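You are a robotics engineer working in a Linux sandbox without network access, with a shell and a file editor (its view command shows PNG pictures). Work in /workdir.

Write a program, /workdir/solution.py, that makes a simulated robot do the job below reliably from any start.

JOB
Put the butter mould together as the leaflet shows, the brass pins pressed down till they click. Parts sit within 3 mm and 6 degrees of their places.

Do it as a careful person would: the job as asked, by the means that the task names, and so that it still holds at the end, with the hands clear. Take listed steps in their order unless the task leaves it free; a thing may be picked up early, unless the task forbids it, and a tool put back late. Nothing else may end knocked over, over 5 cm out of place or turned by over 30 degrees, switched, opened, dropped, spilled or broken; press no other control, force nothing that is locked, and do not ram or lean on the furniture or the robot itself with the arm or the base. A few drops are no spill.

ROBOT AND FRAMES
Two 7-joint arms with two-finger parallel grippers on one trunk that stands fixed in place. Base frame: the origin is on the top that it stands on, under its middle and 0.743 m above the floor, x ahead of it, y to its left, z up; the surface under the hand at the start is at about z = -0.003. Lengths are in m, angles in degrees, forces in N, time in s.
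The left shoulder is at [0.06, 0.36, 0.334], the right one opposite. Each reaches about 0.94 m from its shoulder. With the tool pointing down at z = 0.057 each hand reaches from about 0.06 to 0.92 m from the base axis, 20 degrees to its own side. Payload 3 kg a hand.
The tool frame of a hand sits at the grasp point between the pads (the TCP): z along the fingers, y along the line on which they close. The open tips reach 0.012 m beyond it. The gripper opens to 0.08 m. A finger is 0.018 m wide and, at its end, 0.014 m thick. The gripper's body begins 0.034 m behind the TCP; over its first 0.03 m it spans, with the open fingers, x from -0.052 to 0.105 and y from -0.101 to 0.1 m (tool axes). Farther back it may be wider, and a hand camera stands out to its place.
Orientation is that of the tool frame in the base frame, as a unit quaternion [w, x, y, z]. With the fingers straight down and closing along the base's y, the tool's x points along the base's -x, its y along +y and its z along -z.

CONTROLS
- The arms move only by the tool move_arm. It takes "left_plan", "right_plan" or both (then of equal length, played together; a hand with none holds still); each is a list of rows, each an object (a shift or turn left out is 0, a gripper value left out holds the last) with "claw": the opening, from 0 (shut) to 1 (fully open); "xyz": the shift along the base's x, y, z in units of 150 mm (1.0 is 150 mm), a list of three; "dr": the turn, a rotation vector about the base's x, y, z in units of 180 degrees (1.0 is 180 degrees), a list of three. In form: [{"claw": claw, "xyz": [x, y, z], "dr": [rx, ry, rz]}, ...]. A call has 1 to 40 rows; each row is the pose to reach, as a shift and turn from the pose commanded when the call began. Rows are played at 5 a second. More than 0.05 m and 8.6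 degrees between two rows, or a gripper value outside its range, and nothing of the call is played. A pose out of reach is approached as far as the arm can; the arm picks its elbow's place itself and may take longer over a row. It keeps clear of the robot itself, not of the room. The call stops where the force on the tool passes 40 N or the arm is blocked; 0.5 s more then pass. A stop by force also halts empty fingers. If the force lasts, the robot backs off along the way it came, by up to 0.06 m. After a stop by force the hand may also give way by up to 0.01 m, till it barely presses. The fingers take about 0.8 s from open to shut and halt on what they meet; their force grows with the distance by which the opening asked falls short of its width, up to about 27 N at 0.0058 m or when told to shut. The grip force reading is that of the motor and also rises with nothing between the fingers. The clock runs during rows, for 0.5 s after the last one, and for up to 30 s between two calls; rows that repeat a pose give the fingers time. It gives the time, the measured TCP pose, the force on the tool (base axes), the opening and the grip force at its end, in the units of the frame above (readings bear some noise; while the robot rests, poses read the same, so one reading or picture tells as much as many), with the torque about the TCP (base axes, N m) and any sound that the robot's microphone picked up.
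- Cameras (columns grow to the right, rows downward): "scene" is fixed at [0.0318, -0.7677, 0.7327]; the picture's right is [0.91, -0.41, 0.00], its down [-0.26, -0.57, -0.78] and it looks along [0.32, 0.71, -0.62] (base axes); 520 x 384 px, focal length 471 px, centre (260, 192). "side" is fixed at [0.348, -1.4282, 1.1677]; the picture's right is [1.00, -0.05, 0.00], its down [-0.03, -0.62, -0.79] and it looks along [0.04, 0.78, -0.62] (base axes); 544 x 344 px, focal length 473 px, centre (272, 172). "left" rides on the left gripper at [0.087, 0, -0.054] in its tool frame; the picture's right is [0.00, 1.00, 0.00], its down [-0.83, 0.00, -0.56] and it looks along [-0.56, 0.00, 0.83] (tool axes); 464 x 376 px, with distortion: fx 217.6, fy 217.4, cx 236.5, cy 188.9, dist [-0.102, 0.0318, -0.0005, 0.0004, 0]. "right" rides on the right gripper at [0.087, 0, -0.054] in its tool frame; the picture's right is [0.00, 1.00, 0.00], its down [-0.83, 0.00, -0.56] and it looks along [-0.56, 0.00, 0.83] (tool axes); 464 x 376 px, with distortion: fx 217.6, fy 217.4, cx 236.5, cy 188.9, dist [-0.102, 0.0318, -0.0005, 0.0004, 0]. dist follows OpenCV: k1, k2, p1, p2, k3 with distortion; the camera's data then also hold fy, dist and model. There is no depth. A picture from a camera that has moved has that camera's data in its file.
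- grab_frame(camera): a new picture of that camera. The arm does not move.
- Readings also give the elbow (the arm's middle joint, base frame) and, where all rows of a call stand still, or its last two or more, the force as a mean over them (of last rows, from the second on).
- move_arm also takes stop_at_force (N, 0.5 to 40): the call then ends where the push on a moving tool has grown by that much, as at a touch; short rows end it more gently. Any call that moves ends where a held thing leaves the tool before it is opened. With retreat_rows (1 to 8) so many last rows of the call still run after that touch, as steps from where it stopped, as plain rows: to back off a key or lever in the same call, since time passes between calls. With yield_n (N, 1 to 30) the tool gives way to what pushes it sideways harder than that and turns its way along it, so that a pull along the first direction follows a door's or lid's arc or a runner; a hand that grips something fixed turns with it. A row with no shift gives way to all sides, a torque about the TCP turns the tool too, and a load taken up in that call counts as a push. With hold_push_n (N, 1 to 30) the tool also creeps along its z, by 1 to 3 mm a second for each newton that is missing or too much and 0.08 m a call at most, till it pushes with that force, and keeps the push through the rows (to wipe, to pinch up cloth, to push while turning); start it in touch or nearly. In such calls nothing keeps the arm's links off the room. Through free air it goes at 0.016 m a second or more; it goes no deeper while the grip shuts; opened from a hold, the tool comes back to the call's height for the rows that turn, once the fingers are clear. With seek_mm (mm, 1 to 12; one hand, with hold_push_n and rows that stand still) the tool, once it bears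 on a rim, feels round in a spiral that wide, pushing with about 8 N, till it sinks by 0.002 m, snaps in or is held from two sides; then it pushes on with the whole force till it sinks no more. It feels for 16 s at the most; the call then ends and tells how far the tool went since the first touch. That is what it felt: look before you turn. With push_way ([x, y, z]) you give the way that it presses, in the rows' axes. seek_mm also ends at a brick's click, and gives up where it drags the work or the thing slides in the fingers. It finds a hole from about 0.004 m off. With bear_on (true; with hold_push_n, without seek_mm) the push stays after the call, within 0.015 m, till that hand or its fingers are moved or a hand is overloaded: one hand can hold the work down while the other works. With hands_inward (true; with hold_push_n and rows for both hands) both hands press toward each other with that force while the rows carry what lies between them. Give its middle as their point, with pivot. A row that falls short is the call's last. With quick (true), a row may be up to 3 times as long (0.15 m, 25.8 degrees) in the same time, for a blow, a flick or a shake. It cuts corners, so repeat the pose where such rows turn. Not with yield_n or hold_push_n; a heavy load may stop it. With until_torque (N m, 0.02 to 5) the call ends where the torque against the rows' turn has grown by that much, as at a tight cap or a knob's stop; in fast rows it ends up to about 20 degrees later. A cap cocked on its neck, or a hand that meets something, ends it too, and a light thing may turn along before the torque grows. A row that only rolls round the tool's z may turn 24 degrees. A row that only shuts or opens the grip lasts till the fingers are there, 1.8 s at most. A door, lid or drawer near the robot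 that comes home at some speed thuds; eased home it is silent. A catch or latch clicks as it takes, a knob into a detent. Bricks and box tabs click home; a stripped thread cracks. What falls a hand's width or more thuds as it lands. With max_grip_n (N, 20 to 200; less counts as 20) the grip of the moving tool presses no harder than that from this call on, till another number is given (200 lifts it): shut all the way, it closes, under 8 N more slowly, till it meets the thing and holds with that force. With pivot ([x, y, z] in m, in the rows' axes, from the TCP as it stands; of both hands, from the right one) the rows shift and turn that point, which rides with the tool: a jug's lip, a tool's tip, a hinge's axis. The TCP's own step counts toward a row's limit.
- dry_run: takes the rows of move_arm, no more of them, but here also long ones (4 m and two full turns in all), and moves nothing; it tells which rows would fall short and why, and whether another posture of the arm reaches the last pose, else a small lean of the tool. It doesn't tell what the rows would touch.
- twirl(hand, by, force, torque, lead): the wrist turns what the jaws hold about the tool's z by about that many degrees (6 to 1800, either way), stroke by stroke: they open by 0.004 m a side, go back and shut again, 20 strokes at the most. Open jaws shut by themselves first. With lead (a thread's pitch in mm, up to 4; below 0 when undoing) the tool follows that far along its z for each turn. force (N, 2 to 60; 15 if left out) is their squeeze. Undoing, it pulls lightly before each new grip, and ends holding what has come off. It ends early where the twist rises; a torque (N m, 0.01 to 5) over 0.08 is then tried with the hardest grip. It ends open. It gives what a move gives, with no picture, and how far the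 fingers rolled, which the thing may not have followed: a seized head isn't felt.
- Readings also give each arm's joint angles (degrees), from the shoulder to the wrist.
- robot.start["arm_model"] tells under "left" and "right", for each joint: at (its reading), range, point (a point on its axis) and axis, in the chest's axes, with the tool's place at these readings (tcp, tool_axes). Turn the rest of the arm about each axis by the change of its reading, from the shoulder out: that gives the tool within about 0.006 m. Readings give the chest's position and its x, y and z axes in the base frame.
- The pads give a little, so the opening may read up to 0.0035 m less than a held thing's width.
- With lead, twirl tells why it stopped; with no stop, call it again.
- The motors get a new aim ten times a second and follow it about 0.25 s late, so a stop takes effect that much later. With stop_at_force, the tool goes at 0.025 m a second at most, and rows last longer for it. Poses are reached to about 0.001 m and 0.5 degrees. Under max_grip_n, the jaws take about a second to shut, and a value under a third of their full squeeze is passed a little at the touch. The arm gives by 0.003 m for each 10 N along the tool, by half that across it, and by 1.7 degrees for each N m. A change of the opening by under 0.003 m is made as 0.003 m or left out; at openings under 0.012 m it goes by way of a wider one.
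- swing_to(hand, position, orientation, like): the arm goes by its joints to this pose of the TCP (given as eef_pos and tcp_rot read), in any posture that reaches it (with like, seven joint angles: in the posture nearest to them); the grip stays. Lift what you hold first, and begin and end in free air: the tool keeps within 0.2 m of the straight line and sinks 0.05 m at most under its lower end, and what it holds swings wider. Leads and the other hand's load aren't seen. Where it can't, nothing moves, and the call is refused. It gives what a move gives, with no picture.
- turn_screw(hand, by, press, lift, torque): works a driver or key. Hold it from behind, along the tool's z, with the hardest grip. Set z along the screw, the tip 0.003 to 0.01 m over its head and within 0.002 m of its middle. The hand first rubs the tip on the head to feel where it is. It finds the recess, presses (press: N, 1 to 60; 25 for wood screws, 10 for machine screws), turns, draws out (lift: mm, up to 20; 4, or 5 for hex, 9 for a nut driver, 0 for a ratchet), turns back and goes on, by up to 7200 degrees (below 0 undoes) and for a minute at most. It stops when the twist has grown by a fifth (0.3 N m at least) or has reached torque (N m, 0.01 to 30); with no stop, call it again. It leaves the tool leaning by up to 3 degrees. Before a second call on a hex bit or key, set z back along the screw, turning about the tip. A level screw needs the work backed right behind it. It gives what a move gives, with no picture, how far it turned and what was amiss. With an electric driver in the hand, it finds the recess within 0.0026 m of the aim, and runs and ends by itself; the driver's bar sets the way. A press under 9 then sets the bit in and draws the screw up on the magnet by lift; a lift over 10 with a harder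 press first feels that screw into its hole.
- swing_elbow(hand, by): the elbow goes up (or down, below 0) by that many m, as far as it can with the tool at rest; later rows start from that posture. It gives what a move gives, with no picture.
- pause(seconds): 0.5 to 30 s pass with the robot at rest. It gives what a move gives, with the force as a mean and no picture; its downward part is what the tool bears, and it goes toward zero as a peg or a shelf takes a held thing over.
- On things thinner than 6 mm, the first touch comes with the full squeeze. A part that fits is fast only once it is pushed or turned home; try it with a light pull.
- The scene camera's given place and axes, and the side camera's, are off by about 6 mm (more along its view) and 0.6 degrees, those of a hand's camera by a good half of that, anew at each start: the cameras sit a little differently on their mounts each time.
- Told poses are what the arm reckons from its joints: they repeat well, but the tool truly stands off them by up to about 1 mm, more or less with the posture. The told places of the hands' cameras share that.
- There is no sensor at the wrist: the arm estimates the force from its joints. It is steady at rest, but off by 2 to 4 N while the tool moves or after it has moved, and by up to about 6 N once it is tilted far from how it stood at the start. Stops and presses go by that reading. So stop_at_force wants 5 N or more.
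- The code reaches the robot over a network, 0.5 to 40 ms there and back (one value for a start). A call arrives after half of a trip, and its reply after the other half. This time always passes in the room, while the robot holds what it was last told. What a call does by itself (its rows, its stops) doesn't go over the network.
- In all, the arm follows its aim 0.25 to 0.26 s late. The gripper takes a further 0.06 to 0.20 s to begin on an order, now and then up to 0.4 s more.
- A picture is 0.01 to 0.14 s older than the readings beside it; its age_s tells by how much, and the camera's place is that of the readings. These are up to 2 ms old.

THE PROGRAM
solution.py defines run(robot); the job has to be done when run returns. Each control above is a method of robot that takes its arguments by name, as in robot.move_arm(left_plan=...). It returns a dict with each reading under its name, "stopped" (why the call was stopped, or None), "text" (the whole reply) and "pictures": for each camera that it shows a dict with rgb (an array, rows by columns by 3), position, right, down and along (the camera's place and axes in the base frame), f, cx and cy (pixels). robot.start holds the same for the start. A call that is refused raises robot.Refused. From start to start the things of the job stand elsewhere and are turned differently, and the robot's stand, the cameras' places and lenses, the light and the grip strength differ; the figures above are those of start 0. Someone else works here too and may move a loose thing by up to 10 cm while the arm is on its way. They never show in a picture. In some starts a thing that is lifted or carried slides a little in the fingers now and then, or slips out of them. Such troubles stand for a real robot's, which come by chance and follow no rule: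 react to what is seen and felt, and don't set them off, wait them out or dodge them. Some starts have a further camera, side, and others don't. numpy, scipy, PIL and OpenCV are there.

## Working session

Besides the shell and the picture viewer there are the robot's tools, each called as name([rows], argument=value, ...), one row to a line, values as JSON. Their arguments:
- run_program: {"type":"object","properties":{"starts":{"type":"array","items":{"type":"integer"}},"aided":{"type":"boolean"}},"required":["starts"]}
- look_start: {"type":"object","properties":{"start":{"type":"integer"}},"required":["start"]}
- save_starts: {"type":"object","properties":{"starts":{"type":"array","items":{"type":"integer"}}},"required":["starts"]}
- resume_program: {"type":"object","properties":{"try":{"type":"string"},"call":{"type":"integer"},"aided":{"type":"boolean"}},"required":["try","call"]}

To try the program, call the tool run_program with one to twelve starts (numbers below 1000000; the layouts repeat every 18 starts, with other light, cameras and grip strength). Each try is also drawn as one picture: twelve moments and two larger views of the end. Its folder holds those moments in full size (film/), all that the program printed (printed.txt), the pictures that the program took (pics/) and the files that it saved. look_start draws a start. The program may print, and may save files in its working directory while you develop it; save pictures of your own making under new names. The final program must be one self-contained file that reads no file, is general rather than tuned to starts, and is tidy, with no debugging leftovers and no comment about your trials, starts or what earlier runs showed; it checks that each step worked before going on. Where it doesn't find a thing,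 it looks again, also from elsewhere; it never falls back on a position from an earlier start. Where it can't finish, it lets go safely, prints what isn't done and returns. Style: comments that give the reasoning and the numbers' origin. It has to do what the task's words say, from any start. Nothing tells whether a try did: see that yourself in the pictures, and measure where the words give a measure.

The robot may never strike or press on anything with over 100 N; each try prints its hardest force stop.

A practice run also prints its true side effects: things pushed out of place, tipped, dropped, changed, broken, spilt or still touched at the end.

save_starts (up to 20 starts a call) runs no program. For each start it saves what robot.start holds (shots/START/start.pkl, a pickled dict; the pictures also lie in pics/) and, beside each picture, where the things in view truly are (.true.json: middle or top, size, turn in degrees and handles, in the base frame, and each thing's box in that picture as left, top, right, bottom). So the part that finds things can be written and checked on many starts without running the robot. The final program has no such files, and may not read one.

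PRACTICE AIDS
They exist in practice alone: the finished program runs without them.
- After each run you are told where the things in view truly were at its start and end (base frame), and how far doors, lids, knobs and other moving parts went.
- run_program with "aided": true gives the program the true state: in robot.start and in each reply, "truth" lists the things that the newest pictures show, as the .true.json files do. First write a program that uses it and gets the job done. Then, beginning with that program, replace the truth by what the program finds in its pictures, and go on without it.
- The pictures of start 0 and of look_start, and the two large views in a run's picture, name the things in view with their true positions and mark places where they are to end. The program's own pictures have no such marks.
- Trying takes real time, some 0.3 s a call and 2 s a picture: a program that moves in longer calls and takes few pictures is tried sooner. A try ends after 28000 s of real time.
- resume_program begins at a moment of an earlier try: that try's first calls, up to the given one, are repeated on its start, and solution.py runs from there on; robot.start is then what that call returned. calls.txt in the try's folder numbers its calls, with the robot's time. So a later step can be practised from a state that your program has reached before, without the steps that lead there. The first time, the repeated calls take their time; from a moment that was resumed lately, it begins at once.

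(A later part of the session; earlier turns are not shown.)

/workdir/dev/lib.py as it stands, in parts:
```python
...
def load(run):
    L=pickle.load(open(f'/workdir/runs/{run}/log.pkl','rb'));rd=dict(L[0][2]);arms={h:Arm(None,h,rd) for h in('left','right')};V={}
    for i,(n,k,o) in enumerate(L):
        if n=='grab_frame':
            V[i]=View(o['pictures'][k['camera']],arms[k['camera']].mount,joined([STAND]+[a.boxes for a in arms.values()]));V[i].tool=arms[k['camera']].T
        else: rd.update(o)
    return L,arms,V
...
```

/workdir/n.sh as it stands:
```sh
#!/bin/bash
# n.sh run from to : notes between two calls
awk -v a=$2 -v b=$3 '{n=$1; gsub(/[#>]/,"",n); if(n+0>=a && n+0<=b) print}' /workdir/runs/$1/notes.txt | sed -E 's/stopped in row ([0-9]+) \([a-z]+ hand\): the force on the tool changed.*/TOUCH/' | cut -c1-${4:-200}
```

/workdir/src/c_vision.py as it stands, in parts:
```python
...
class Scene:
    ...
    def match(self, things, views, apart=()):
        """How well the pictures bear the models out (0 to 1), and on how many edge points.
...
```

```bash
cd /workdir; sed -n '/    def observe/,/    def reach/p' src/e_job.py; sed -n '/    def check_grip/,/    def rise/p' src/e_job.py; sed -n '1,22p;/    def overlaps/,$p' src/c_vision.py
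```

```text
    def observe(self, arm, wanted):
        """Take a picture; measure the arm's load and the wanted thing, and notice what was moved."""
        scene, view, part = self.scene, self.picture(arm), self.load(arm)
        if part:
            self.check_grip(arm)
            scene.follow(part, [view])
        found = wanted is scene.table or scene.track(wanted, view)
        for thing in scene.things:
            if thing.parent is scene.table and thing is not wanted and thing.shape is not LEAFLET:
                match, count = scene.match(scene.group(thing), [view])
                if count > 50 and match < 0.3:
                    scene.track(thing, view)
        if not found and wanted not in self.confirmed:  # one poor picture does not outweigh a search
            raise self.doubt(wanted, Setback(f"the {wanted.shape.name} is not where it was"))
        return view

    def doubt(self, thing, setback=None):
        self.doubtful[thing] = thing.middle
        return setback

    def unseat(self, part):
        """Strike a part off as not done, and with it a pin that has not clicked: that may have pushed it aside."""
        for pin in self.unpressed - {part}:
            self.seated.remove(pin)
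            self.doubt(pin)
        self.seated.remove(part)
        self.unpressed.clear()

    def seek(self, thing, centre, last_round=False):
        """Look for a thing from up to six sides; if it is not there, all over the table, and closely again."""
        scene, views, before = self.scene, [], (thing.parent, thing.rest, thing.freedom)
        arms = [arm for arm in self.arms if not self.load(arm)]
        for headings, enough in (((-30, 90), GOOD), ((150, 30, -90, -150), SEEN)):
            for heading in headings:  # the angles vary, so that a second search sees more than the first
                views += self.look_at(centre, 0.26, arms, 24, heading + self.chance.uniform(-15, 15))
            if len(views) < 2:
                continue
            thing.put(*before)
            scene.adjust(views, [other for other in scene.things if other.parent is scene.table], (4, 2))
            scene.adjust(views, [other for other in scene.things if other.parent not in self.arms], (2, 2))
            stays = scene.match([thing], views)[0]
            note('stays', thing, stays)  #DEV
            fitted = (thing.parent, thing.local, thing.freedom)
            match = scene.locate(thing, views, centre, 0.3) if stays < GOOD else 0
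            if match < max(stays + 0.08, enough):
                thing.put(*fitted)
            elif thing in self.seated and (thing.parent is not self.base or not is_at(thing, before[1])):
                self.unseat(thing)
            if max(stays, match - 0.1 * (len(views) < 3)) > enough:
                for other in scene.things:  # what has it knocked over?
                    match, count = scene.match([other], views)
                    if match < 0.3 and count > 40 * len(views) and other.shape not in (PIN, LEAFLET):
                        note('knocked', other, match, count)  #DEV
                        self.doubt(other)
                return
        if not last_round:
            scene.locate(thing, views + self.overview(), scene.table.T[:3, 3], TABLE[1] / 2)
            centre = thing.middle
            thing.put(*before)
            return self.seek(thing, centre, True)
        if thing not in self.seated:
            raise Setback(f"the {thing.shape.name} was not found")
        print(f"Felt, but not confirmed by sight: the seat of a {thing.shape.name}.")

    # -- planning -----------------------------------------------------------

    def reach(self, arm, part, T, tools, widths):
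    def check_grip(self, arm):
        """Notice that the load has left the fingers: no part is thinner than 7 mm."""
        part = self.load(arm)
        if part and arm.opening < 0.005:
            self.doubtful[part] = np.r_[part.middle[:2], 0.04]  # about half the mould's height
            self.confirmed.clear()
            part.put(*self.origins[part])  # it may well have fallen back there
            raise Setback(f"the {part.shape.name} slipped out of the fingers")

    def grip(self, carry):
        arm, part, scene = carry.arm, carry.part, self.scene
        ground, planned = part if part.parent is scene.table else part.parent, part.T
        self.travel(arm, carry.start)
        opening = min(carry.width + SPARE, 0.08)
        arm.set_opening(opening)
        for height in (0.05, 0.03):  # at 0.03 the fingertips are still over the part
            view = self.observe(arm, ground)
            if part is not ground:
                scene.adjust([view], [ground, part], (4, 3, 2))
            scene.check_grooves(part, [view])
            match, count = scene.match([part], [view])
            note('aim', part, match, count)  #DEV
            if match < (0.4 if part.shape is PIN else GOOD) and count > 25 and part not in self.confirmed:
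                raise self.doubt(part, Setback(f"the {part.shape.name} does not seem to lie as it did"))
            if match < 0.25 and count > 30:
                raise self.doubt(part, arm.failure(part.T @ carry.grasp, f"does not see the {part.shape.name}"))
            target = part.T @ carry.grasp
            if (differs(planned, part.T, 0.012, 8)
                    or clearance(moved(target[None], hand_boxes(opening)), self.obstacles(arm, 0)) < -4 * MM):
                raise Setback(f"things near the {part.shape.name} have been moved")
            arm.rehearse(target)
            arm.move(backed(target, height), 0.015)
        arm.move(target, 0.005, stop_at_force=TOUCH)
        if differs(arm.T, target, 3 * MM, 3):
            raise self.doubt(part, arm.failure(target, f"met something on the way to the {part.shape.name}"))
        arm.set_opening(0)
        if abs(arm.opening - carry.width) > 0.0045:  # the pads give by up to 3.5 mm
            arm.set_opening(opening)
            raise self.doubt(part, arm.failure(target, f"missed the {part.shape.name}"))

    def ungrip(self, arm):
        """Open and rise; where a yoke's leg is over a finger, draw the fingers out first."""
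        arm.set_opening(arm.opening + SPARE)
        rising = moved(np.array([backed(arm.T, height) for height in (0.015, 0.03, 0.05)]), hand_boxes(arm.opening))
        if clearance(rising, self.obstacles(arm, 0)).min() < -3 * MM:
            arm.move(arm.T @ pose((0, 0, -0.045)), 0.005, stop_at_force=2 * TOUCH)
        arm.move(backed(arm.T, 0.06), 0.01)

    def drag(self, carry):
        """Slide what the part sits in over the table to the spot."""
        arm, support, table = carry.arm, carry.part.parent, self.scene.table
        self.grip(carry)
        hold, home = inv(support.T) @ arm.T, support.local @ inv(support.drags[-1])
        target = table.T @ carry.spot @ hold
        arm.move(raised(target, (arm.T - target)[2, 3]), 0.002, stop_at_force=2 * TOUCH)
        support.put(table, inv(table.T) @ arm.T @ inv(hold), LYING)
        support.drags.append(inv(home) @ support.local)
        self.ungrip(arm)
        self.observe(arm, support)
        support.drags[-1] = inv(home) @ support.local  # it has some play on the part

    def nudge(self, nudge):
        arm = nudge.arm
        self.travel(arm, nudge.start)
        arm.rehearse(nudge.tool)
        arm.set_opening(0)
        arm.move(raised(nudge.tool, -0.01 * nudge.on_top), 0.004, stop_at_force=TOUCH)
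        how = {"hold_push_n": TOUCH, "push_way": [0, 0, -1]} if nudge.on_top else {"stop_at_force": TOUCH}
        arm.move(pose(nudge.shift) @ arm.T, 0.004, **how)
        arm.failures.append(nudge.tool)  # should the part have stayed, another way is tried
        self.doubtful[nudge.part] = nudge.part.middle + nudge.shift

    def take(self, carry):
        arm, part = carry.arm, carry.part
        self.grip(carry)
        # The pads centre the part as planned; along them it stays as the hand has met it.
        error = to_vector(inv(arm.T) @ part.T @ carry.grasp) * (1, 0, 1, 0, 1, 0)
        self.origins[part] = (part.parent, part.local, part.freedom)
        arm.hold = from_vector(error) @ inv(carry.grasp)
        part.put(arm, arm.hold, HELD)
        arm.move(backed(arm.T, 0.03), 0.005)  # gently out of its slot
        arm.move(backed(arm.T, HOVER - 0.03), 0.015)
        self.check_grip(arm)

    def aim(self, arm, view, again):
        """Settle how the load hangs over the mould, by a second picture if one will not do, and check the mould."""
        scene, part, views = self.scene, self.load(arm), [view]
        # From above, a chamfer can feign that the part has sunk; then one on its slot's rim would pass as home.
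        sunk = abs(apply(arm.T @ (arm.hold - part.local), part.shape.middle)[2]) > 2 * MM
        if again or sunk or arm.T[2, 2] > -0.7 or scene.match([part], views)[0] < GOOD:
            views += self.look_across(arm)
            self.check_grip(arm)
            scene.adjust(views, [self.base] + views[1:], (4, 3, 2))
            scene.follow(part, views)
            note('across', len(views), part, self.base, views[-1], views[-1].T[:3, 2] @ arm.T[:3, 1], scene.match([part], views[-1:]))  #DEV
        self.inspect(views)

    def lead_in(self, part, spot):
        """Poses, in the seat's frame, that a part passes on its way home. The last is 4 mm too deep."""
        if part.shape is SIDE:
            # One end first: that end, 8 mm lower than the other, dips in with 2 mm
            # to spare and slides up to the slot's end, which lines up the other.
            return [place_mm(x, 0, 6.3) @ turn("y", 2.7) for x in (-2, 0.8)] + [place_mm(0.6, 0, -4)]
        if part.shape is PIN:
            # Through the yoke's hole, where that is; then the pin draws the loose yoke over the base's hole.
            holes = [(inv(spot) @ yoke.local)[:2, 3] / MM for yoke in self.seated if yoke.shape is YOKE]
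            return [place_mm(*min(holes, key=norm), z) for z in (90, 62)] + [place_mm(0, 0, z) for z in (30, -4)]
        return [place_mm(0, 0, -4)]

    def put(self, carry):
        """Lower the load into its spot till it touches. If that is too early, lift, look and aim again."""
        arm, part, support, spot = carry.arm, carry.part, carry.support, carry.spot
        planned, seating = support.T, support is self.base
        self.travel(arm, carry.end)

        def over(height, lead=pose()):
            T = raised(support.T @ spot @ lead @ inv(part.local), height)
            return pose(np.cross(T[:3, 1], (0, 0, along * MM)) + T[:3, 1] * across * MM) @ T

        heights = np.arange(0.006, HOVER, 0.002)
        rising = moved(np.array([raised(support.T @ spot, h) for h in heights]), part.shape.boxes)
        entry = heights[np.argmax(clearance(rising, self.obstacles(arm, 0)) > 5 * MM)]
        for attempt, (along, across) in enumerate(PECKS[:1] + PECKS):
            view = self.observe(arm, support)
            if differs(planned, support.T, 0.012, 5):
                raise Setback("the mould has been moved")
            if attempt and seating:
                self.aim(arm, view, attempt > 1)
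            arm.rehearse(over(-4 * MM))
            arm.move(over(entry), 0.005, stop_at_force=2 * TOUCH)
            if attempt == 0:
                continue  # the deciding picture is the one from just above the spot
            arm.clicked = False
            self.confirmed.clear()
            for target in [over(0, lead) for lead in self.lead_in(part, spot)] if seating else [over(-4 * MM)]:
                arm.move(target, 0.002, stop_at_force=TOUCH)
                if arm.readings["stopped"] and part.shape is PIN:
                    break
            self.check_grip(arm)
            short = (arm.T - over(0))[2, 3]
            note('short', short * 1000, attempt, part)  #DEV
            if short < (HOME.get(part.shape, 6) if seating else 10) * MM:
                part.put(support, spot, SLOTTED if seating else LYING)
                return self.ungrip(arm)
            arm.move(raised(arm.T, entry - short), 0.01)
        raise arm.failure(arm.T, f"did not get the {part.shape.name} into its place")

    def press(self, pin):
        """Press the pin down with the shut fingertips, harder step by step, till it clicks."""
        tips, costs = touches(0, 14, 27)
        tools = raised(tips, PIN.corners[:, 2].max())
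        options = []
        for arm in self.arms:
            cost, q = self.reach(arm, pin, pin.T, raised(tools, CATCH), np.zeros(len(tools)))
            options += zip(cost + costs + abs(q - arm.joints).max(1), tools, q, itertools.repeat(arm))
        cost, tool, q, arm = min(options, key=lambda option: option[0])
        if np.isinf(cost):
            raise Setback("no hand has room to press the pin")
        self.travel(arm, q)
        self.inspect([self.observe(arm, self.base)])
        home = pin.T @ tool
        arm.rehearse(raised(home, -6 * MM))  # under the full push the arm's aim lies that low
        arm.set_opening(0)
        arm.move(raised(home, CATCH + 0.008), 0.015)
        arm.clicked, unloaded = False, arm.force
        arm.move(raised(home, -2 * MM), 0.002, stop_at_force=TOUCH)
        for _ in range(14):
            if arm.clicked or norm(arm.force - unloaded) > PRESS:
                break
            arm.move(raised(arm.T, -1.5 * MM), MM)
        proud = (arm.T - home)[2, 3]
        note('press', arm.hand, arm.clicked, proud * 1000, to_vector(inv(DOWN) @ tool))  #DEV
        arm.move(raised(arm.T, 0.05), 0.01)
        arm.set_opening(0.05)
        if not arm.clicked and abs(proud) > CATCH / 2:
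            if not 0 < proud < HOME[PIN] * MM:  # it is not in the base's hole after all
                self.unseat(pin)
                self.doubt(pin)
            raise arm.failure(home, "did not make the pin click")
        self.unpressed.remove(pin)

    def inspect(self, views, newest=None):
        """Doubt each part of the mould that could be out of place and does not show in it.

        Those are the newest, a side till a yoke holds it, and the yokes, which can slide along the sides.
        """
        yoked = any(part.shape is YOKE for part in self.seated)
        for part in self.seated:
            loose = part is newest or part.shape is YOKE or (part.shape is SIDE and not yoked)
            if loose and part not in self.confirmed:
                self.scene.adjust(views, [part], (5, 3, 2) if part.shape is YOKE else (2, 2))
                match, count = self.scene.match([part], views)
                if part is newest or match < SEEN: note('seat', part, match, count)  #DEV
                if match < SEEN and (count > 30 * len(views) or part is newest):
                    self.doubt(part)
        if self.doubtful and not newest:
            raise Setback("a part of the mould seems to have moved")

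    def rise(self):
# ---------------------------------------------------------------------------
# Seeing
# ---------------------------------------------------------------------------

def play(shift_mm, turn_degrees):
    """How far a pose may be off (one sigma) along and about the x, y and z of what carries it."""
    return np.r_[np.broadcast_to(shift_mm, 3) * MM, np.radians(np.broadcast_to(turn_degrees, 3))]


LYING = play((30, 30, 0.5), (0.15, 0.15, 20))  # free on the table; the rest is the arm's own error
SLOTTED = play((1, 1, 0.1), (0.15, 0.15, 1.5))  # it stands on its slot's floor
# A held part, in level axes with y across the pads. These centre it, but it may sink or pivot between them.
HELD = play((0.3, 0.3, 8), 0.3)
PIVOTED = play((0.6, 0.3, 8), (0.5, 5, 0.5))
SLID = play((8, 0.3, 8), (0.5, 10, 0.5))
ASTRAY = play(10, 10)
CHANCE, SEEN, GOOD, SURE = 0.2, 0.45, 0.55, 0.75  # values of Scene.match: a right pose gives 0.55 to 0.95


class Frame:
    """A pose that pictures can correct: its `rest` pose on the parent, and an offset from that.

    def overlaps(self, thing):
        others = [other.boxes for other in self.things if not other.rides_on(thing)]
        return bool(others) and clearance(moved(thing.T[None], thing.shape.boxes), joined(others))[0] < -8 * MM

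    def best_of(self, thing, starts, views, reaches, count=1):
        """Fit from each (rest, offset) in the pictures that show most of it, and keep the best match."""
        results = []
        for thing.rest, thing.offset in starts:
            best = sorted(views, key=lambda view: -self.match([thing], [view])[1])[:count]
            self.adjust(best, [thing], reaches)
            possible = thing.parent is not self.table or not self.overlaps(thing)
            results.append((possible * self.match(self.group(thing), best)[0], thing.rest, thing.offset))
        match, thing.rest, thing.offset = max(results, key=lambda result: result[0])
        self.results = results  #DEV
        return match

    def find(self, thing, views, centre, radius, widest=180):
        """Put a thing on the table where it matches best, within the radius and widest turn; returns that match."""
        thing.offset = np.zeros(6)
        starts = [(rest, thing.offset) for rest in self.candidates(thing, views, centre, radius, widest)]
        if thing.shape is LEAFLET:  # it is so large that one picture may show just one of its edges
            return self.best_of(thing, starts[:3], views, (20, 14, 10, 7, 5, 3), len(views))
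        return self.best_of(thing, starts, views, (10, 7, 5, 3, 2))

    def guesses(self, thing, others, views, centre, radius):
        """Poses at which a thing may lie, each with its freedom: flat on the table or, for a part, any way at all."""
        def free(points):
            return np.minimum(gap_to(others, points), points[:, 2] - self.table.T[2, 3])

        shape, before = thing.shape, thing.T
        yield before, LYING  # it may only have been shoved
        if shape in (END, PIN):  # or jolted, so that it leans as far as its slot in the drainer lets it
            step, lean = (180, 12) if shape is END else (45, 7)
            for heading in range(0, 360, step):
                yield before @ turn("z", heading) @ turn("y", lean) @ turn("z", -heading), LYING
        for rest in resting_poses(shape) if shape.grips else [inv(self.table.T) @ before]:
            thing.put(self.table, rest, LYING)
            self.find(thing, views, centre, radius, 180 if shape.grips else 90)  # only what falls turns right round
            yield thing.T, LYING
        if shape is PIN:
            ground, known = np.r_[centre[:2], self.table.T[2, 3]], joined([other.boxes for other in others])
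            yield from ((T, ASTRAY) for T in pin_poses(views, ground, radius, known))
        elif shape.grips:
            strays = [ends for ends in wires(views, centre, radius)
                      if free(np.linspace(*ends, 5)).clip(0).mean() > 2.5 * MM]
            yield from ((T, ASTRAY) for T in poses_on(shape, strays[:16], 40))

    def locate(self, thing, views, centre, radius):
        """Put a thing where it matches best within the radius, however it lies there; returns that match."""
        others, results = [other for other in self.things if not other.rides_on(thing)], []
        for T, freedom in self.guesses(thing, others, views, centre, radius):
            rest = inv(self.table.T) @ T
            thing.put(self.table, rest, freedom, pose(apply(rest, thing.shape.middle)))
            self.adjust(views, [thing], (6, 4, 3, 2))
            possible = (apply(thing.local, thing.shape.corners)[:, 2].min() > -5 * MM
                        and gap_to(others, thing.middle[None])[0] > 0)
            # A freer fit gains a little by chance.
            results.append((possible * self.match([thing], views, others)[0] - 0.04 * (freedom is ASTRAY), thing.T))
        match, T = max(results, key=lambda result: result[0])
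        thing.put(self.table, inv(self.table.T) @ tidied(thing.shape, T), LYING)
        self.check_grooves(thing, views)
        height = apply(thing.local, thing.shape.corners)[:, 2].min()
        for other in others:  # what is stuck in a slot, or lies wholly on a drainer or the mould, goes with that
            gap = clearance(moved(T[None], thing.shape.boxes), joined([t.boxes for t in self.group(other)]))[0]
            if (other.shape is BASE or other.shape in RACKS) and gap < 3 * MM < height:
                thing.hand_to(other, SLOTTED)
                break
        self.results = results  #DEV
        note('locate', thing, match, np.round(sorted(r[0] for r in results)[-4:], 2))  #DEV
        return match

    def check_grooves(self, side, views):
        """Turn a side's model round if the grooves show on its other face; its outline hardly tells.

        A groove is 30 % or more darker than the wood next to it, while the grain varies by 5 %.
        """
        if side.shape is not SIDE:
            return
        others, votes = [other for other in self.things if other is not side], 0
        for view, face, end in itertools.product(views, BOTH, BOTH):
            places = [(7, z, (0, face, 0)) for z in (12, 32, 52)] + [(4.5, 32 + 32 * up, (0, 0, up)) for up in BOTH]
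            for y, z, normal in places:
                line = apply(side.T, np.array([(end * x, face * y, z) for x in range(47, 75)]) * MM)
                pixels, depth = view.project(line)
                if (unit(view.T[:3, 3] - line[0]) @ side.T[:3, :3] @ normal > 0.3
                        and (sample(view.free_depth, pixels[None]) > depth).all()
                        and not view.behind(line, others).any()):
                    light = np.log(sample(view.image[..., 0], pixels[None])[0] + 10)
                    dip = min(light[:4].mean(), light[-4:].mean()) - light[7:-7].min()
                    votes += face * (np.clip(dip, 0, 0.3) - 0.15)
        note('grooves', votes)  #DEV
        if votes < -0.2:
            side.put(side.parent, side.local @ turn("z", 180), side.freedom)

    def track(self, thing, view):
        """Measure a thing on the table anew, searching the 10 cm it may have been moved. False if it is gone."""
        before, centre = (thing.rest, thing.offset), thing.middle
        count = self.match(self.group(thing), [view])[1]
        if count < 30:
            note('unseen', thing)  #DEV
            return True  # its place does not show
        match = self.best_of(thing, [before], [view], (4, 3, 2, 2))
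        for search in (lambda: self.best_of(thing, [before], [view], (10, 7, 5, 3, 2)),
                       lambda: self.find(thing, [view], centre, 0.14, 90)):
            if match < SURE or norm(thing.middle - centre) > 4 * MM:
                fitted, other = (thing.rest, thing.offset), search()
                if other > match + 1 / np.sqrt(count):  # more than chance gains, on that many points
                    match = other
                else:
                    thing.rest, thing.offset = fitted
        match, count = self.match(self.group(thing), [view])
        note('track', thing, match, count)  #DEV
        if match < SEEN or count < 20:
            thing.rest, thing.offset = before
            return False
        return True

    def follow(self, part, views):
        """Measure a held part; returns the match.

        A single picture hardly shows depth, so there a sunk or freer fit counts only if it is clearly better.
        """
        level = Rotation.align_vectors([(0, 1, 0), part.parent.T[2, :3]], np.eye(3)[1:], [np.inf, 1])[0].as_matrix()
        part.put(part.parent, part.local, HELD, pose(axes=level))
        usual, height = self.match([part], views)[1] + 1, part.middle[2]

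        def fit(freedom, *starts):
            part.freedom, results = freedom, []
            for x, z, pitch in itertools.product(*starts):
                part.offset = play((x, 0, z), (0, pitch, 0))
                self.adjust(views, [part], (4, 3, 2) if freedom is HELD else (6, 4, 3, 2))
                match, count = self.match([part], views)
                handicap = 0.15 * (len(views) == 1 and abs(part.middle[2] - height) > 2.5 * MM)
                # Each point counts by what it has over chance, so a pose gains nothing by hiding edges.
                results.append((CHANCE + (match - CHANCE) * count / usual - handicap, part.offset))
            return max(results, key=lambda result: result[0])

        match, offset = fit(HELD, [0], (0, -4, -8, -13, 4), [0])
        if part.shape is not PIN or len(views) > 1:  # the holding hand sees little of a pin but its head
            pivoted = fit(PIVOTED, [0], (0, offset[2] / MM), (0, -3, 3, -9, 9))
            if pivoted[0] > match + 0.1 * (part.shape is END and len(views) == 1):  # an end piece it sees edge-on
                match, offset = pivoted
            if match < GOOD:
                slid = fit(SLID, (0, -8, 8), (0, -10, -20), (0, -15, 15, -30, 30))
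                note('slid', part, slid[0])  #DEV
                if slid[0] > match + 0.2 / len(views):
                    match, offset = slid
        part.offset = offset
        note('held', len(views), part, match)  #DEV
        return match
```

```bash
cd /workdir; ./n.sh 029_start94 175 228 170; cat dev/lib.py
```

```text
  #175 move l 286.10 [455.3 18.2 226.9] [35 27 6 95 1 97 -175] [1.6 0.1 0.7] 80.00   
175> plan right <grooved off[0 0 0 0 0 0] err[-0.1 0.7 0.5 120.5 90]> 3.74 Carry 0.01 -0.77 -0.64 seat [0 -0.033 0.014] [0 0 1]
  #176 swin l 290.80 [442.3 -12 522.1] [41 -4 3 95 0 89 -76] [-0.2 0.8 2.1] 80.00   
  #177 swin l 293.40 [568.1 175.4 649.8] [19 9 2 59 -0 113 0] [1.6 0.3 1.1] 80.00   
  #178 swin r 296.90 [341.3 -596.4 690.5] [-38 -20 -1 85 -0 116 -60] [-0.1 1.6 0.1] 65.50   
  #179 swin r 299.30 [381 -242.4 605.8] [21 -33 -1 109 -0 103 -121] [0.6 0.1 -1] 65.50   
  #180 swin r 301.70 [509 -42.1 317.4] [36 26 2 82 -6 109 -176] [2 2.3 -1.1] 65.50   
  #181 swin r 303.40 [455.2 18.1 286.6] [44 29 3 84 -6 107 -186] [1.1 2.4 -0.8] 65.50   
  #182 move r 305.30 [454.7 19.1 287] [44 29 3 84 -6 107 -186] [1.2 2.5 -0.6] 30.50   
184> track <grooved off[0.2 -1.2 0 0 -0 -0.5] err[0.1 -0.6 0.5 116.5 90]> 0.79 57
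184> grooves 0
184> aim <grooved off[0.2 -1.2 0 0 -0 -0.5] err[0.1 -0.6 0.5 116.5 90]> 0.79 57
  #186 move r 308.20 [455.4 17 216.8] [43 32 4 88 -6 99 -185] [-0.1 2.6 -1] 30.50   
188> track <grooved off[0.6 -0.7 0 0 0 -0.5] err[0.6 -0.2 0.5 154.7 90]> 0.68 96
188> grooves 0.00
188> aim <grooved off[0.6 -0.7 0 0 0 -0.5] err[0.6 -0.2 0.5 154.7 90]> 0.68 96
  #190 move r 310.80 [455.2 18 196.9] [42 34 4 89 -6 97 -185] [0.3 1.7 0.2] 30.50   
  #191 move r 312.60 [456.1 17.3 167.4] [44 36 2 90 -6 94 -186] [-0.6 3.4 0.6] 30.50   
  #192 move r 313.70 [456.1 17.3 167.4] [44 36 2 90 -6 94 -186] [-0.5 3.5 0.5] 14.00   
  #193 move r 315.40 [456.6 17.2 197.2] [43 34 3 89 -6 97 -186] [-0.5 1.9 -1.5] 14.00   
  #194 move r 317.20 [457.1 16.8 287] [42 29 4 84 -6 107 -186] [0.9 2 -1.9] 14.00   
  #195 swin r 322.70 [179.5 -192.5 164.9] [90 -9 -24 159 -17 79 -6] [1.7 2.9 -0.9] 14.00   
197> held 1 <grooved off[0.4 -0.2 -0.1 0 -0 0.1] err[0.5 0.2 0.8 -0.4 0]> 0.82
197> track <base off[-2 -0.9 -0.2 -0 -0.1 -0.1] err[0.1 0.3 0.2 0.4 0]> 0.84 246
  #199 move r 329.60 [180.1 -193 52] [93 17 -24 157 -8 58 -10] [4 1.7 4.3] 14.00   
201> held 1 <grooved off[-0.3 -0.1 0.6 -0.1 5.7 0.8] err[-0.2 0.1 -0 -0.5 7]> 0.71
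201> track <base off[-0.2 -1.1 -0.3 -0.1 0 -0.1] err[-0.2 -0 0.1 0.4 0]> 0.70 470
  #202 swin l 335.10 [552.5 115 513.2] [20 -1 6 93 -0 88 -42] [1.2 -0.3 2.3] 80.00   
  #203 swin l 337.60 [337.7 -288.2 190.6] [42 50 30 70 -0 78 -120] [2.4 0.8 1.3] 80.00   
  #206 swin l 342.10 [552.6 115.4 513.2] [21 -1 5 94 0 88 -42] [0.1 -0.8 0.2] 80.00   
  #207 swin l 343.80 [567.1 175.7 650.1] [19 8 2 59 -0 112 0] [0.3 0.6 0.6] 80.00   
207> held 2 <grooved off[0 -0.1 0.8 -0.1 0.1 0.2] err[-0.2 0 0.6 -0.5 7]> 0.79
207> across 2 <grooved off[0 -0.1 0.8 -0.1 0.1 0.2] err[-0.2 0 0.6 -0.5 7]> <base off[-0.2 -1.1 -0.3 -0 0 -0.1] err[-0.2 -0 0.1 -0.6 0]> [0.18 0.07 0.2 -0.02 0.03 0.05] 0
  #209 move r 345.80 [180.4 -192.6 50.4] [92 13 -26 161 -9 51 -10] [3.5 0.8 2.1] 14.30   
  #210 move r 346.80 [181.2 -192.7 52.8] [91 10 -26 163 -10 48 -9] [3.6 -0.2 1.3] 14.50   
  #211 move r 347.90 [180.6 -193.7 53.9] [91 9 -27 163 -11 48 -9] [4.5 4.2 -0.6] 14.50   
  #212 move r 349.90 [180.6 -193.8 45.4] [91 13 -25 161 -9 49 -10] [3.7 1.9 2.5] 14.30 TOUCH
212> short 1.72 1 <grooved off[0 -0.1 0.8 -0.1 0.1 0.2] err[-0.2 -0.4 -11.1 -0.9 8]>
  #213 move r 351.20 [180.7 -193.8 45.2] [91 13 -25 161 -9 49 -10] [0.4 1.4 1.1] 30.00   
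  #214 move r 353.00 [180.4 -195.3 105.8] [90 -2 -27 163 -15 62 -6] [-1.2 2.3 0.1] 30.00   
216> track <base off[0.3 -1.1 -0.7 0 -0.1 0.4] err[0.4 -0.2 -0.2 -0.1 0]> 0.59 605
216> seat <grooved off[0.5 -0.3 -0 0 0 -0.9] err[-1.8 2.8 -6.3 -2 4]> 0.16 180
  #217 move r 357.40 [179.9 -195.3 199.6] [88 -22 -25 161 -18 83 -3] [-0.2 3.2 -1.1] 30.00   
  #218 swin r 361.20 [447.3 -452.3 409.8] [3 -15 -12 121 -9 95 -2] [0.9 2.7 -0.6] 30.00   
  #219 swin r 364.20 [139.5 -813 650.3] [-76 -9 -3 80 -0 108 0] [2.4 1.9 -0.1] 30.00   
  #220 swin l 366.70 [194.1 -212.6 204.1] [70 15 7 119 -1 44 -33] [0.8 0.4 1.5] 80.00   
  #223 swin r 370.40 [-130.6 -689.1 750.1] [-115 -8 -4 61 -1 127 1] [0.4 0.9 -0.8] 30.00   
  #224 swin l 372.60 [315.8 -82.8 260.4] [62 -2 -2 133 -0 48 14] [0.3 -0.8 1.5] 80.00   OFF [53 -2 7 133 0 47 13]
  #225 swin l 374.90 [209.6 -255.5 276.3] [60 18 9 107 37 59 73] [1.8 -0.1 1] 80.00   
227> stays <grooved off[1.2 0.9 -0 -0 0 0.1] err[0.6 2 -3.5 -0.7 3]> 0.69
227> plan left <end off[-0.2 -0.1 0 0 -0 0.3] err[1 -0.3 0.5 0.3 0]> 3.35 Carry 0.01 -0.97 -0.97 seat [-0.06 0 0.022] [0 0 1]
  #228 swin l 380.50 [169.1 82.2 182] [54 -23 13 165 17 50 22] [0.8 -0.1 0.7] 80.00   
import pickle,time,sys,functools,os
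exec(''.join(open('/workdir/src/'+f).read() for f in('a_geom.py','b_shapes.py','c_vision.py','d_arm.py','e_job.py') if os.path.exists('/workdir/src/'+f)))
np.set_printoptions(suppress=True,linewidth=220)
NAMES={'butter mould base':BASE,'carved print block':BLOCK,'grooved side':SIDE,'end piece':END,'wooden yoke':YOKE,'brass pin':PIN,'butter presser':PRESSER,'long drainer':LONG_DRAINER,'short drainer':SHORT_DRAINER,'leaflet':LEAFLET}
TR=pickle.load(open('/workdir/dev/truth18.pkl','rb'))
U=np.array([1e3]*3+[57.3]*3)
if 'STAND' not in globals():STAND = joined([boxes_around([cuboid(110,110,(0,60)),cuboid((-110,70),56,(60,115))],.005),capsule(np.array([0,0,.11]),(-.12,0,.9),.03)])
def tposes(th): return [(NAMES[t['name']],pose([*t['centre'][:2],t['foot_top_z'][0]])@turn('z',t['yaw']+90*(t['name']=='leaflet'))) for t in th]
def terr(th,tp):
    e=[to_vector(inv(T@E)@th.T)*U for k,T in tp if k is th.shape for E in ([pose(),turn('z',180)] if k is SIDE else equal_turns(k))]
    return min(e,key=lambda v:norm(v)).round(1) if e else None
def load(run):
    L=pickle.load(open(f'/workdir/runs/{run}/log.pkl','rb'));rd=dict(L[0][2]);arms={h:Arm(None,h,rd) for h in('left','right')};V={}
    for i,(n,k,o) in enumerate(L):
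        if n=='grab_frame':
            V[i]=View(o['pictures'][k['camera']],arms[k['camera']].mount,joined([STAND]+[a.boxes for a in arms.values()]));V[i].tool=arms[k['camera']].T
        else: rd.update(o)
    return L,arms,V
def overlay(v,sc,k=2,things=None):
    im=cv2.resize(v.image[:,:,::-1].clip(0,255).astype(np.uint8),None,fx=k,fy=k,interpolation=cv2.INTER_CUBIC)
    for t in things or sc.things:
        e=v.edges(t,sc.things,3)
        for u,r,w in zip(v.project(e.points)[0],e.misses,e.weights):
            cv2.circle(im,tuple(np.round(((u+.5)*k-.5)*16).astype(int)),12,(0,255,0) if abs(r)<1 and w>.2 else(0,0,255),-1,cv2.LINE_AA,4)
    return im
def sheet(ims,c,name='a'):
    ims=list(ims)+[ims[0]*0]*(-len(ims)%c)
    cv2.imwrite(f'/workdir/dev/{name}.png',np.vstack([np.hstack(ims[i:i+c]) for i in range(0,len(ims),c)]))
note=lambda *a:None
BYNAME={s.name:s for s in NAMES.values()}
class Fake:
    def __init__(s,st):s.start=st;s.Refused=KeyError
@functools.cache
def logs(run): return pickle.load(open(f'/workdir/runs/{run}/log.pkl','rb')),pickle.load(open(f'/workdir/runs/{run}/state.pkl','rb'))
def mkview(run,j,i):
    L,S=logs(run);rd=dict(L[0][2])
    for n,k,o in L[:i]:rd.update(o)
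    h=L[i][1]['camera']
    return View(L[i][2]['pictures'][h],getattr(j,h).mount,joined([STAND]+[Arm(None,a,rd).boxes for a in('left','right')]))
def restore(run,i):
    """job as it stood after working on picture i; that view; its arm"""
    L,S=logs(run);rd=dict(L[0][2])
    for n,k,o in L[:i]:rd.update(o)
    j=Job(Fake(rd));st=S[i];sc=j.scene;sc.table.rest,sc.table.offset=st['table'];j.room=ROOM
    for a in j.arms:a.mount.offset=st['mounts'][a.hand]
    sc.things=[Thing(BYNAME[t[0]],None,t[2],t[4]) for t in st['things']]
    for th,t in zip(sc.things,st['things']):
        th.parent=sc.table if t[1]=='table' else getattr(j,t[1]) if isinstance(t[1],str) else sc.things[t[1]];th.offset=t[3]
        if t[5]:j.seated.append(th)
        if th.shape is BASE:j.base=th
    return j,mkview(run,j,i),getattr(j,L[i][1]['camera'])
def err(x,run,i):
    L,S=logs(run);tr=L[i][2].get('truth',[])
    c=apply(x.T,(x.shape.corners.min(0)+x.shape.corners.max(0))/2);yaw=np.degrees(np.arctan2(x.T[1,0],x.T[0,0]));per=360/len(equal_turns(x.shape))
    e=[np.r_[(c-t['centre'])*1e3,(yaw-t['yaw']-90*(x.shape is LEAFLET)+per/2)%per-per/2,np.degrees(np.arccos(min(1,x.T[2,2])))-t['tilt']] for t in tr if NAMES.get(t['name']) is x.shape]
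    return min(e,key=lambda v:norm(v[:3])).round(1) if e else np.full(5,np.nan)
def truths(run,calls,names=('side','end','yoke','pin','block','presser')):
    """true poses of the parts on the base, in its frame"""
    L,S=logs(run)
    for i in calls:
        tr=L[i][2].get('truth',[]);b=[t for t in tr if 'base' in t['name']]
        if not b:continue
        B=inv(pose([*b[0]['centre'][:2],b[0]['foot_top_z'][0]])@turn('z',b[0]['yaw']));out=[]
        for t in tr:
            p=apply(B,t['centre'])*1e3
            if any(n in t['name'] for n in names) and abs(p[0])<110 and abs(p[1])<60:out.append('%s(%.0f %.0f %.0f y%.0f t%.0f)'%(t['name'].split()[-1][:3],*p,(t['yaw']-b[0]['yaw']+90)%180-90,t['tilt']))
        print(i,*out)
def pics(run,a=0,b=9999): return [i for i,l in enumerate(logs(run)[0]) if l[0]=='grab_frame' and a<=i<=b]
def crop(v,th,k=3,size=300,sc=None):
    u=v.project(apply(th.T,th.shape.corners))[0];c=(u.min(0)+u.max(0))/2;h=min(max(np.ptp(u,axis=0).max()/2+8,40),230);k=size/2/h
    im=cv2.warpAffine(v.image[:,:,::-1].clip(0,255).astype(np.uint8),np.array([[k,0,size/2-k*c[0]],[0,k,size/2-k*c[1]]]),(size,size),flags=cv2.INTER_CUBIC)
    if sc:
        e=v.edges(th,sc.things,2)
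        for p,r,w in zip(v.project(e.points)[0],e.misses,e.weights*e.colours):cv2.circle(im,tuple(np.round(((p-c)*k+size/2)*16).astype(int)),14,(0,255,0) if abs(r)<1 and w>.15 else(0,0,255),-1,cv2.LINE_AA,4)
    return im
def label(im,s): cv2.putText(im,str(s),(3,16),0,.5,(0,255,255),1);return im
```

```bash
cd /workdir; sed -n '/    def adjust/,/    def floor/p' src/c_vision.py; sed -n '/^class Frame/,/^def gap_to/p' src/c_vision.py; sed -n '/^def tidied/,/^$/p;/^BASE/,/^LEAFLET/p;/^STEPS/,/^$/p' src/b_shapes.py; cd dev; cat > t1.py <<'E'
from lib import *
import re,glob
# all seeks of seated things
out=[]
for f in sorted(glob.glob('/workdir/runs/02[0-9]_*/notes.txt')+glob.glob('/workdir/runs/01[6-9]_*/notes.txt')):
    run=f.split('/')[-2]
    if not os.path.exists(f'/workdir/runs/{run}/state.pkl'):continue
    ls=[l for l in open(f) if re.match(r'\d+> stays',l)]
    if not ls:continue
    S=pickle.load(open(f'/workdir/runs/{run}/state.pkl','rb'))
    print(run,[ (int(l.split('>')[0]),l.split('<')[1].split()[0],l.split()[-1]) for l in ls if float(l.split()[-1])>.4][:14])
E
python t1.py
```

```text
    def adjust(self, views, free, reaches=(8, 5, 3, 2, 2)):
        """Move the free frames till the models' edges lie on the pictures' (robust least squares)."""
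        moving = [thing for thing in self.things if any(thing.rides_on(frame) for frame in free)
                  and (thing.shape is not LEAFLET or thing in free)]  # its model is too rough to calibrate on
        stiffness = np.concatenate([frame.freedom for frame in free]) ** -2
        # What lies loose has no place to be drawn back to; there the stiffness only damps the steps.
        anchor = stiffness * np.concatenate([frame.freedom < play(20, 15) for frame in free])
        for reach in reaches:
            rows = []
            for view, thing in itertools.product(views, moving):
                edges = view.edges(thing, self.things, reach)
                effect = np.zeros((len(edges.points), len(stiffness)))
                for k, frame in enumerate(free):
                    sign = thing.rides_on(frame) - (frame in (view, view.mount))
                    if sign:
                        T = frame.carrier @ frame.hinge @ pose(frame.offset[:3]) if sign > 0 else view.T
                        moments = np.cross(edges.points - T[:3, 3], edges.slopes)
                        effect[:, 6 * k:6 * k + 6] = sign * np.c_[edges.slopes @ T[:3, :3], moments @ T[:3, :3]]
                rows.append((effect, edges.misses, edges.weights * (0.2 + 0.8 * edges.colours)))
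            effect, misses, weights = (np.concatenate(column) for column in zip(*rows))
            offsets, step = np.concatenate([frame.offset for frame in free]), np.zeros(len(stiffness))
            for tolerance in reach / np.array([1, 2, 4, 5]):  # what stays far off is some other edge
                weighted = effect.T * weights / (1 + ((misses - effect @ step) / tolerance) ** 2)
                step = np.linalg.solve(weighted @ effect + np.diag(stiffness), weighted @ misses - anchor * offsets)
            for frame, offset in zip(free, (offsets + step).reshape(-1, 6)):
                frame.offset = offset

    def match(self, things, views, apart=()):
        """How well the pictures bear the models out (0 to 1), and on how many edge points.

        It is the share of points that have an edge within a pixel, between the right
        colours. Points on the things in `apart` are left out: such edges may be theirs.
        """
        good = []
        for view, thing in itertools.product(views, things):
            edges = view.edges(thing, self.things, 2)
            near = abs(edges.misses) < (1.5 if thing.shape is PIN else 1)  # hue is more blurred
            good.extend((near * np.minimum(3 * edges.weights, 1) * edges.colours)[gap_to(apart, edges.points) > 2 * MM])
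        return sum(good) / (len(good) + 5 * len(views)), len(good)

    def floor(self, centre, cells, cell):
class Frame:
    """A pose that pictures can correct: its `rest` pose on the parent, and an offset from that.

    The offset goes along and about the axes of a hinge; by default the parent's, at the rest position.
    """

    def __init__(self, parent, rest, freedom):
        self.put(parent, rest, freedom)

    def put(self, parent, rest, freedom, hinge=None):
        self.parent, self.rest, self.freedom, self.own_hinge, self.offset = parent, rest, freedom, hinge, np.zeros(6)

    def hand_to(self, parent, freedom):
        self.put(parent, inv(parent.T) @ self.T, freedom)

    @property
    def carrier(self):
        return self.parent.T if self.parent else pose()

    @property
    def hinge(self):
        return pose(self.rest[:3, 3]) if self.own_hinge is None else self.own_hinge

    @property
    def local(self):
        return self.hinge @ from_vector(self.offset) @ inv(self.hinge) @ self.rest

    @property
    def T(self):
        return self.carrier @ self.local

    def rides_on(self, other):
        return self is other or (isinstance(self.parent, Frame) and self.parent.rides_on(other))


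class Thing(Frame):
    def __init__(self, shape, parent, rest, freedom):
        super().__init__(parent, rest, freedom)
        self.shape = shape
        self.drags = [pose()]  # where each of the robot's own drags has left it, from where it would be without them

    @property
    def boxes(self):
        return moved(self.T, self.shape.boxes)

    @property
    def middle(self):
        return apply(self.T, self.shape.middle)


def gap_to(things, points):
BASE = Shape("base", "yellow", [cuboid(210, 116, (0, 22))],
             [rectangle(93.2, 37.2, 22)] + [rectangle(177.4, 15.2, 22, y=33 * s) for s in BOTH]
             + [circle(4.6, 22, x=78 * s) for s in BOTH])
BLOCK = Shape("print block", "red", [slab(107.6, 49.9, 5.5, 21.5, 0.3, 0.9), slab(92, 36, 0, 5.5, 1.3)],
              [circle(6.1, 21.5, x=7.7 * s) * (1, 1.2, 1) for s in BOTH],  # the carving's two ovals
              grips=[cuboid(107.6, 49.9, (5.5, 21.5))])
SIDE = Shape("grooved side", "yellow", side_solids(), grips=[cuboid(176, 14, (0, 64))])
END = Shape("end piece", "yellow", [slab(10, 60.8, 0, 56, 2, 2)], grips=[cuboid(10, 60.8, (0, 56))])
YOKE = Shape("yoke", "red",
             [cuboid(18, 104, (20, 36))]
             + [np.vstack([cuboid(18, (40.6 * s, 52 * s), (5.7, 20)), cuboid(18, (43.4 * s, 52 * s), (0, 0))])
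                for s in BOTH],
             [circle(4.6, 36)], grips=[cuboid(18, 104, (20, 36))])
PIN = Shape("brass pin", "brass",
            [turned((2.4, 0), (3.9, 3.7), (3.9, 86.4)), turned((9, 86.4), (9.9, 88.3), (9.9, 102.3), (6, 105.6))],
            # The head is taken a little high, to keep the fingers off the yoke; the shaft only to fetch a fallen pin.
            grips=[cuboid(20, 20, (86, 112)), cuboid(7.8, 7.8, (0, 86))], is_round=True)
PRESSER = Shape("presser", "yellow",
                [slab(107, 49.3, 0, 11.6, 1.7, 0.7), turned((9, 11.6), (9, 50)),
                 turned((9, 50), (15, 58), (15, 75), (10.7, 78.5), (2, 80))],
                grips=[cuboid(30, 30, (50, 80))], is_round=True)
LONG_DRAINER = Shape("long drainer", "yellow", [cuboid(116, 200, (0, 20))])
SHORT_DRAINER = Shape("short drainer", "yellow", [cuboid(104, 170, (0, 30))])
# The leaflet is a board that leans back by 30 degrees on its stand; its x points away from the reader.
LEANING = place_mm(-96, 0, 3) @ turn("y", 30)
LEAFLET = Shape("leaflet", "paper", [apply(LEANING, cuboid((0, 4), 420, (0, 302)))])
STEPS = [
    (BLOCK, [place_mm(0, 0, 16.5)]),
    (SIDE, [place_mm(0, -33, 14), place_mm(0, 33, 14, 180)]),
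    (END, [place_mm(60.5 * s, 0, 22) for s in BOTH]),
    (YOKE, [place_mm(78 * s, 0, 58) for s in BOTH]),
    (PIN, [place_mm(78 * s, 0, 8) for s in BOTH]),
    (PRESSER, [place_mm(0, 0, 38)]),
]

def tidied(shape, T):
    """Of the poses that look like this one, the one that suits the planner's grasps and seats."""
    if shape in (SIDE, END) and T[2, 2] < 0:  # they are the same upside down
        return T @ pose(shape.middle) @ turn("y", 180) @ pose(-shape.middle)
    if shape is PIN:  # its y level
        return T @ turn("z", np.degrees(np.arctan2(T[2, 1], T[2, 0])))
    return T

019_start1 [(506, 'brass', '0.80')]
019_start13 [(66, 'print', '0.82'), (91, 'print', '0.79')]
020_start2 [(136, 'grooved', '0.83')]
020_start6 [(75, 'print', '0.92'), (533, 'yoke', '0.90')]
020_start8 []
020_start9 [(72, 'print', '0.93'), (124, 'grooved', '0.88'), (658, 'brass', '0.77')]
021_start12 [(752, 'brass', '0.76'), (771, 'brass', '0.68')]
021_start16 []
021_start17 [(539, 'yoke', '0.85'), (619, 'brass', '0.42')]
022_start52 [(592, 'brass', '0.44'), (604, 'brass', '0.59'), (702, 'brass', '0.46'), (714, 'brass', '0.61'), (730, 'brass', '0.58'), (746, 'brass', '0.46'), (758, 'brass', '0.67'), (774, 'brass', '0.47'), (786, 'brass', '0.62'), (802, 'brass', '0.49'), (814, 'brass', '0.60'), (830, 'brass', '0.45'), (843, 'brass', '0.64'), (859, 'brass', '0.58')]
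023_start41 [(633, 'brass', '0.72'), (675, 'brass', '0.77'), (695, 'brass', '0.76'), (715, 'brass', '0.76'), (731, 'brass', '0.77'), (749, 'brass', '0.66'), (769, 'brass', '0.67'), (789, 'brass', '0.68'), (805, 'brass', '0.72'), (827, 'brass', '0.75'), (845, 'brass', '0.73'), (865, 'brass', '0.73'), (887, 'brass', '0.78'), (907, 'brass', '0.76')]
023_start44 [(171, 'grooved', '0.77')]
023_start46 [(113, 'grooved', '0.77')]
023_start47 []
023_start48 []
025_start73 []
025_start78 []
025_start79 []
025_start81 [(130, 'grooved', '0.82'), (424, 'brass', '0.43')]
025_start85 [(268, 'grooved', '0.52')]
026_start102 []
026_start93 [(177, 'grooved', '0.58'), (220, 'grooved', '0.90'), (280, 'grooved', '0.89'), (335, 'grooved', '0.89'), (347, 'grooved', '0.88'), (359, 'grooved', '0.86'), (371, 'grooved', '0.53'), (383, 'grooved', '0.56'), (395, 'grooved', '0.65'), (407, 'grooved', '0.51'), (419, 'grooved', '0.56'), (431, 'grooved', '0.64'), (443, 'grooved', '0.68'), (455, 'grooved', '0.60')]
027_start93 []
028_start93 [(140, 'end', '0.44'), (152, 'end', '0.44'), (473, 'presser', '0.74')]
029_start105 [(211, 'grooved', '0.48')]
029_start106 []
029_start90 []
029_start92 [(374, 'brass', '0.56'), (393, 'brass', '0.53'), (408, 'brass', '0.85'), (423, 'brass', '0.87'), (440, 'brass', '0.86'), (457, 'brass', '0.86'), (491, 'brass', '0.58'), (525, 'brass', '0.41'), (542, 'brass', '0.50'), (559, 'brass', '0.41'), (576, 'brass', '0.83'), (594, 'brass', '0.82'), (613, 'brass', '0.64'), (632, 'brass', '0.66')]
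029_start94 [(227, 'grooved', '0.69'), (473, 'grooved', '0.79'), (503, 'grooved', '0.78'), (533, 'grooved', '0.81'), (563, 'grooved', '0.78'), (593, 'grooved', '0.87'), (623, 'grooved', '0.82'), (696, 'grooved', '0.84'), (739, 'grooved', '0.85'), (782, 'grooved', '0.81'), (870, 'grooved', '0.81'), (900, 'grooved', '0.84'), (930, 'grooved', '0.83'), (960, 'grooved', '0.84')]
029_start96 [(431, 'presser', '0.67')]
029_start99 [(72, 'print', '0.90')]
```

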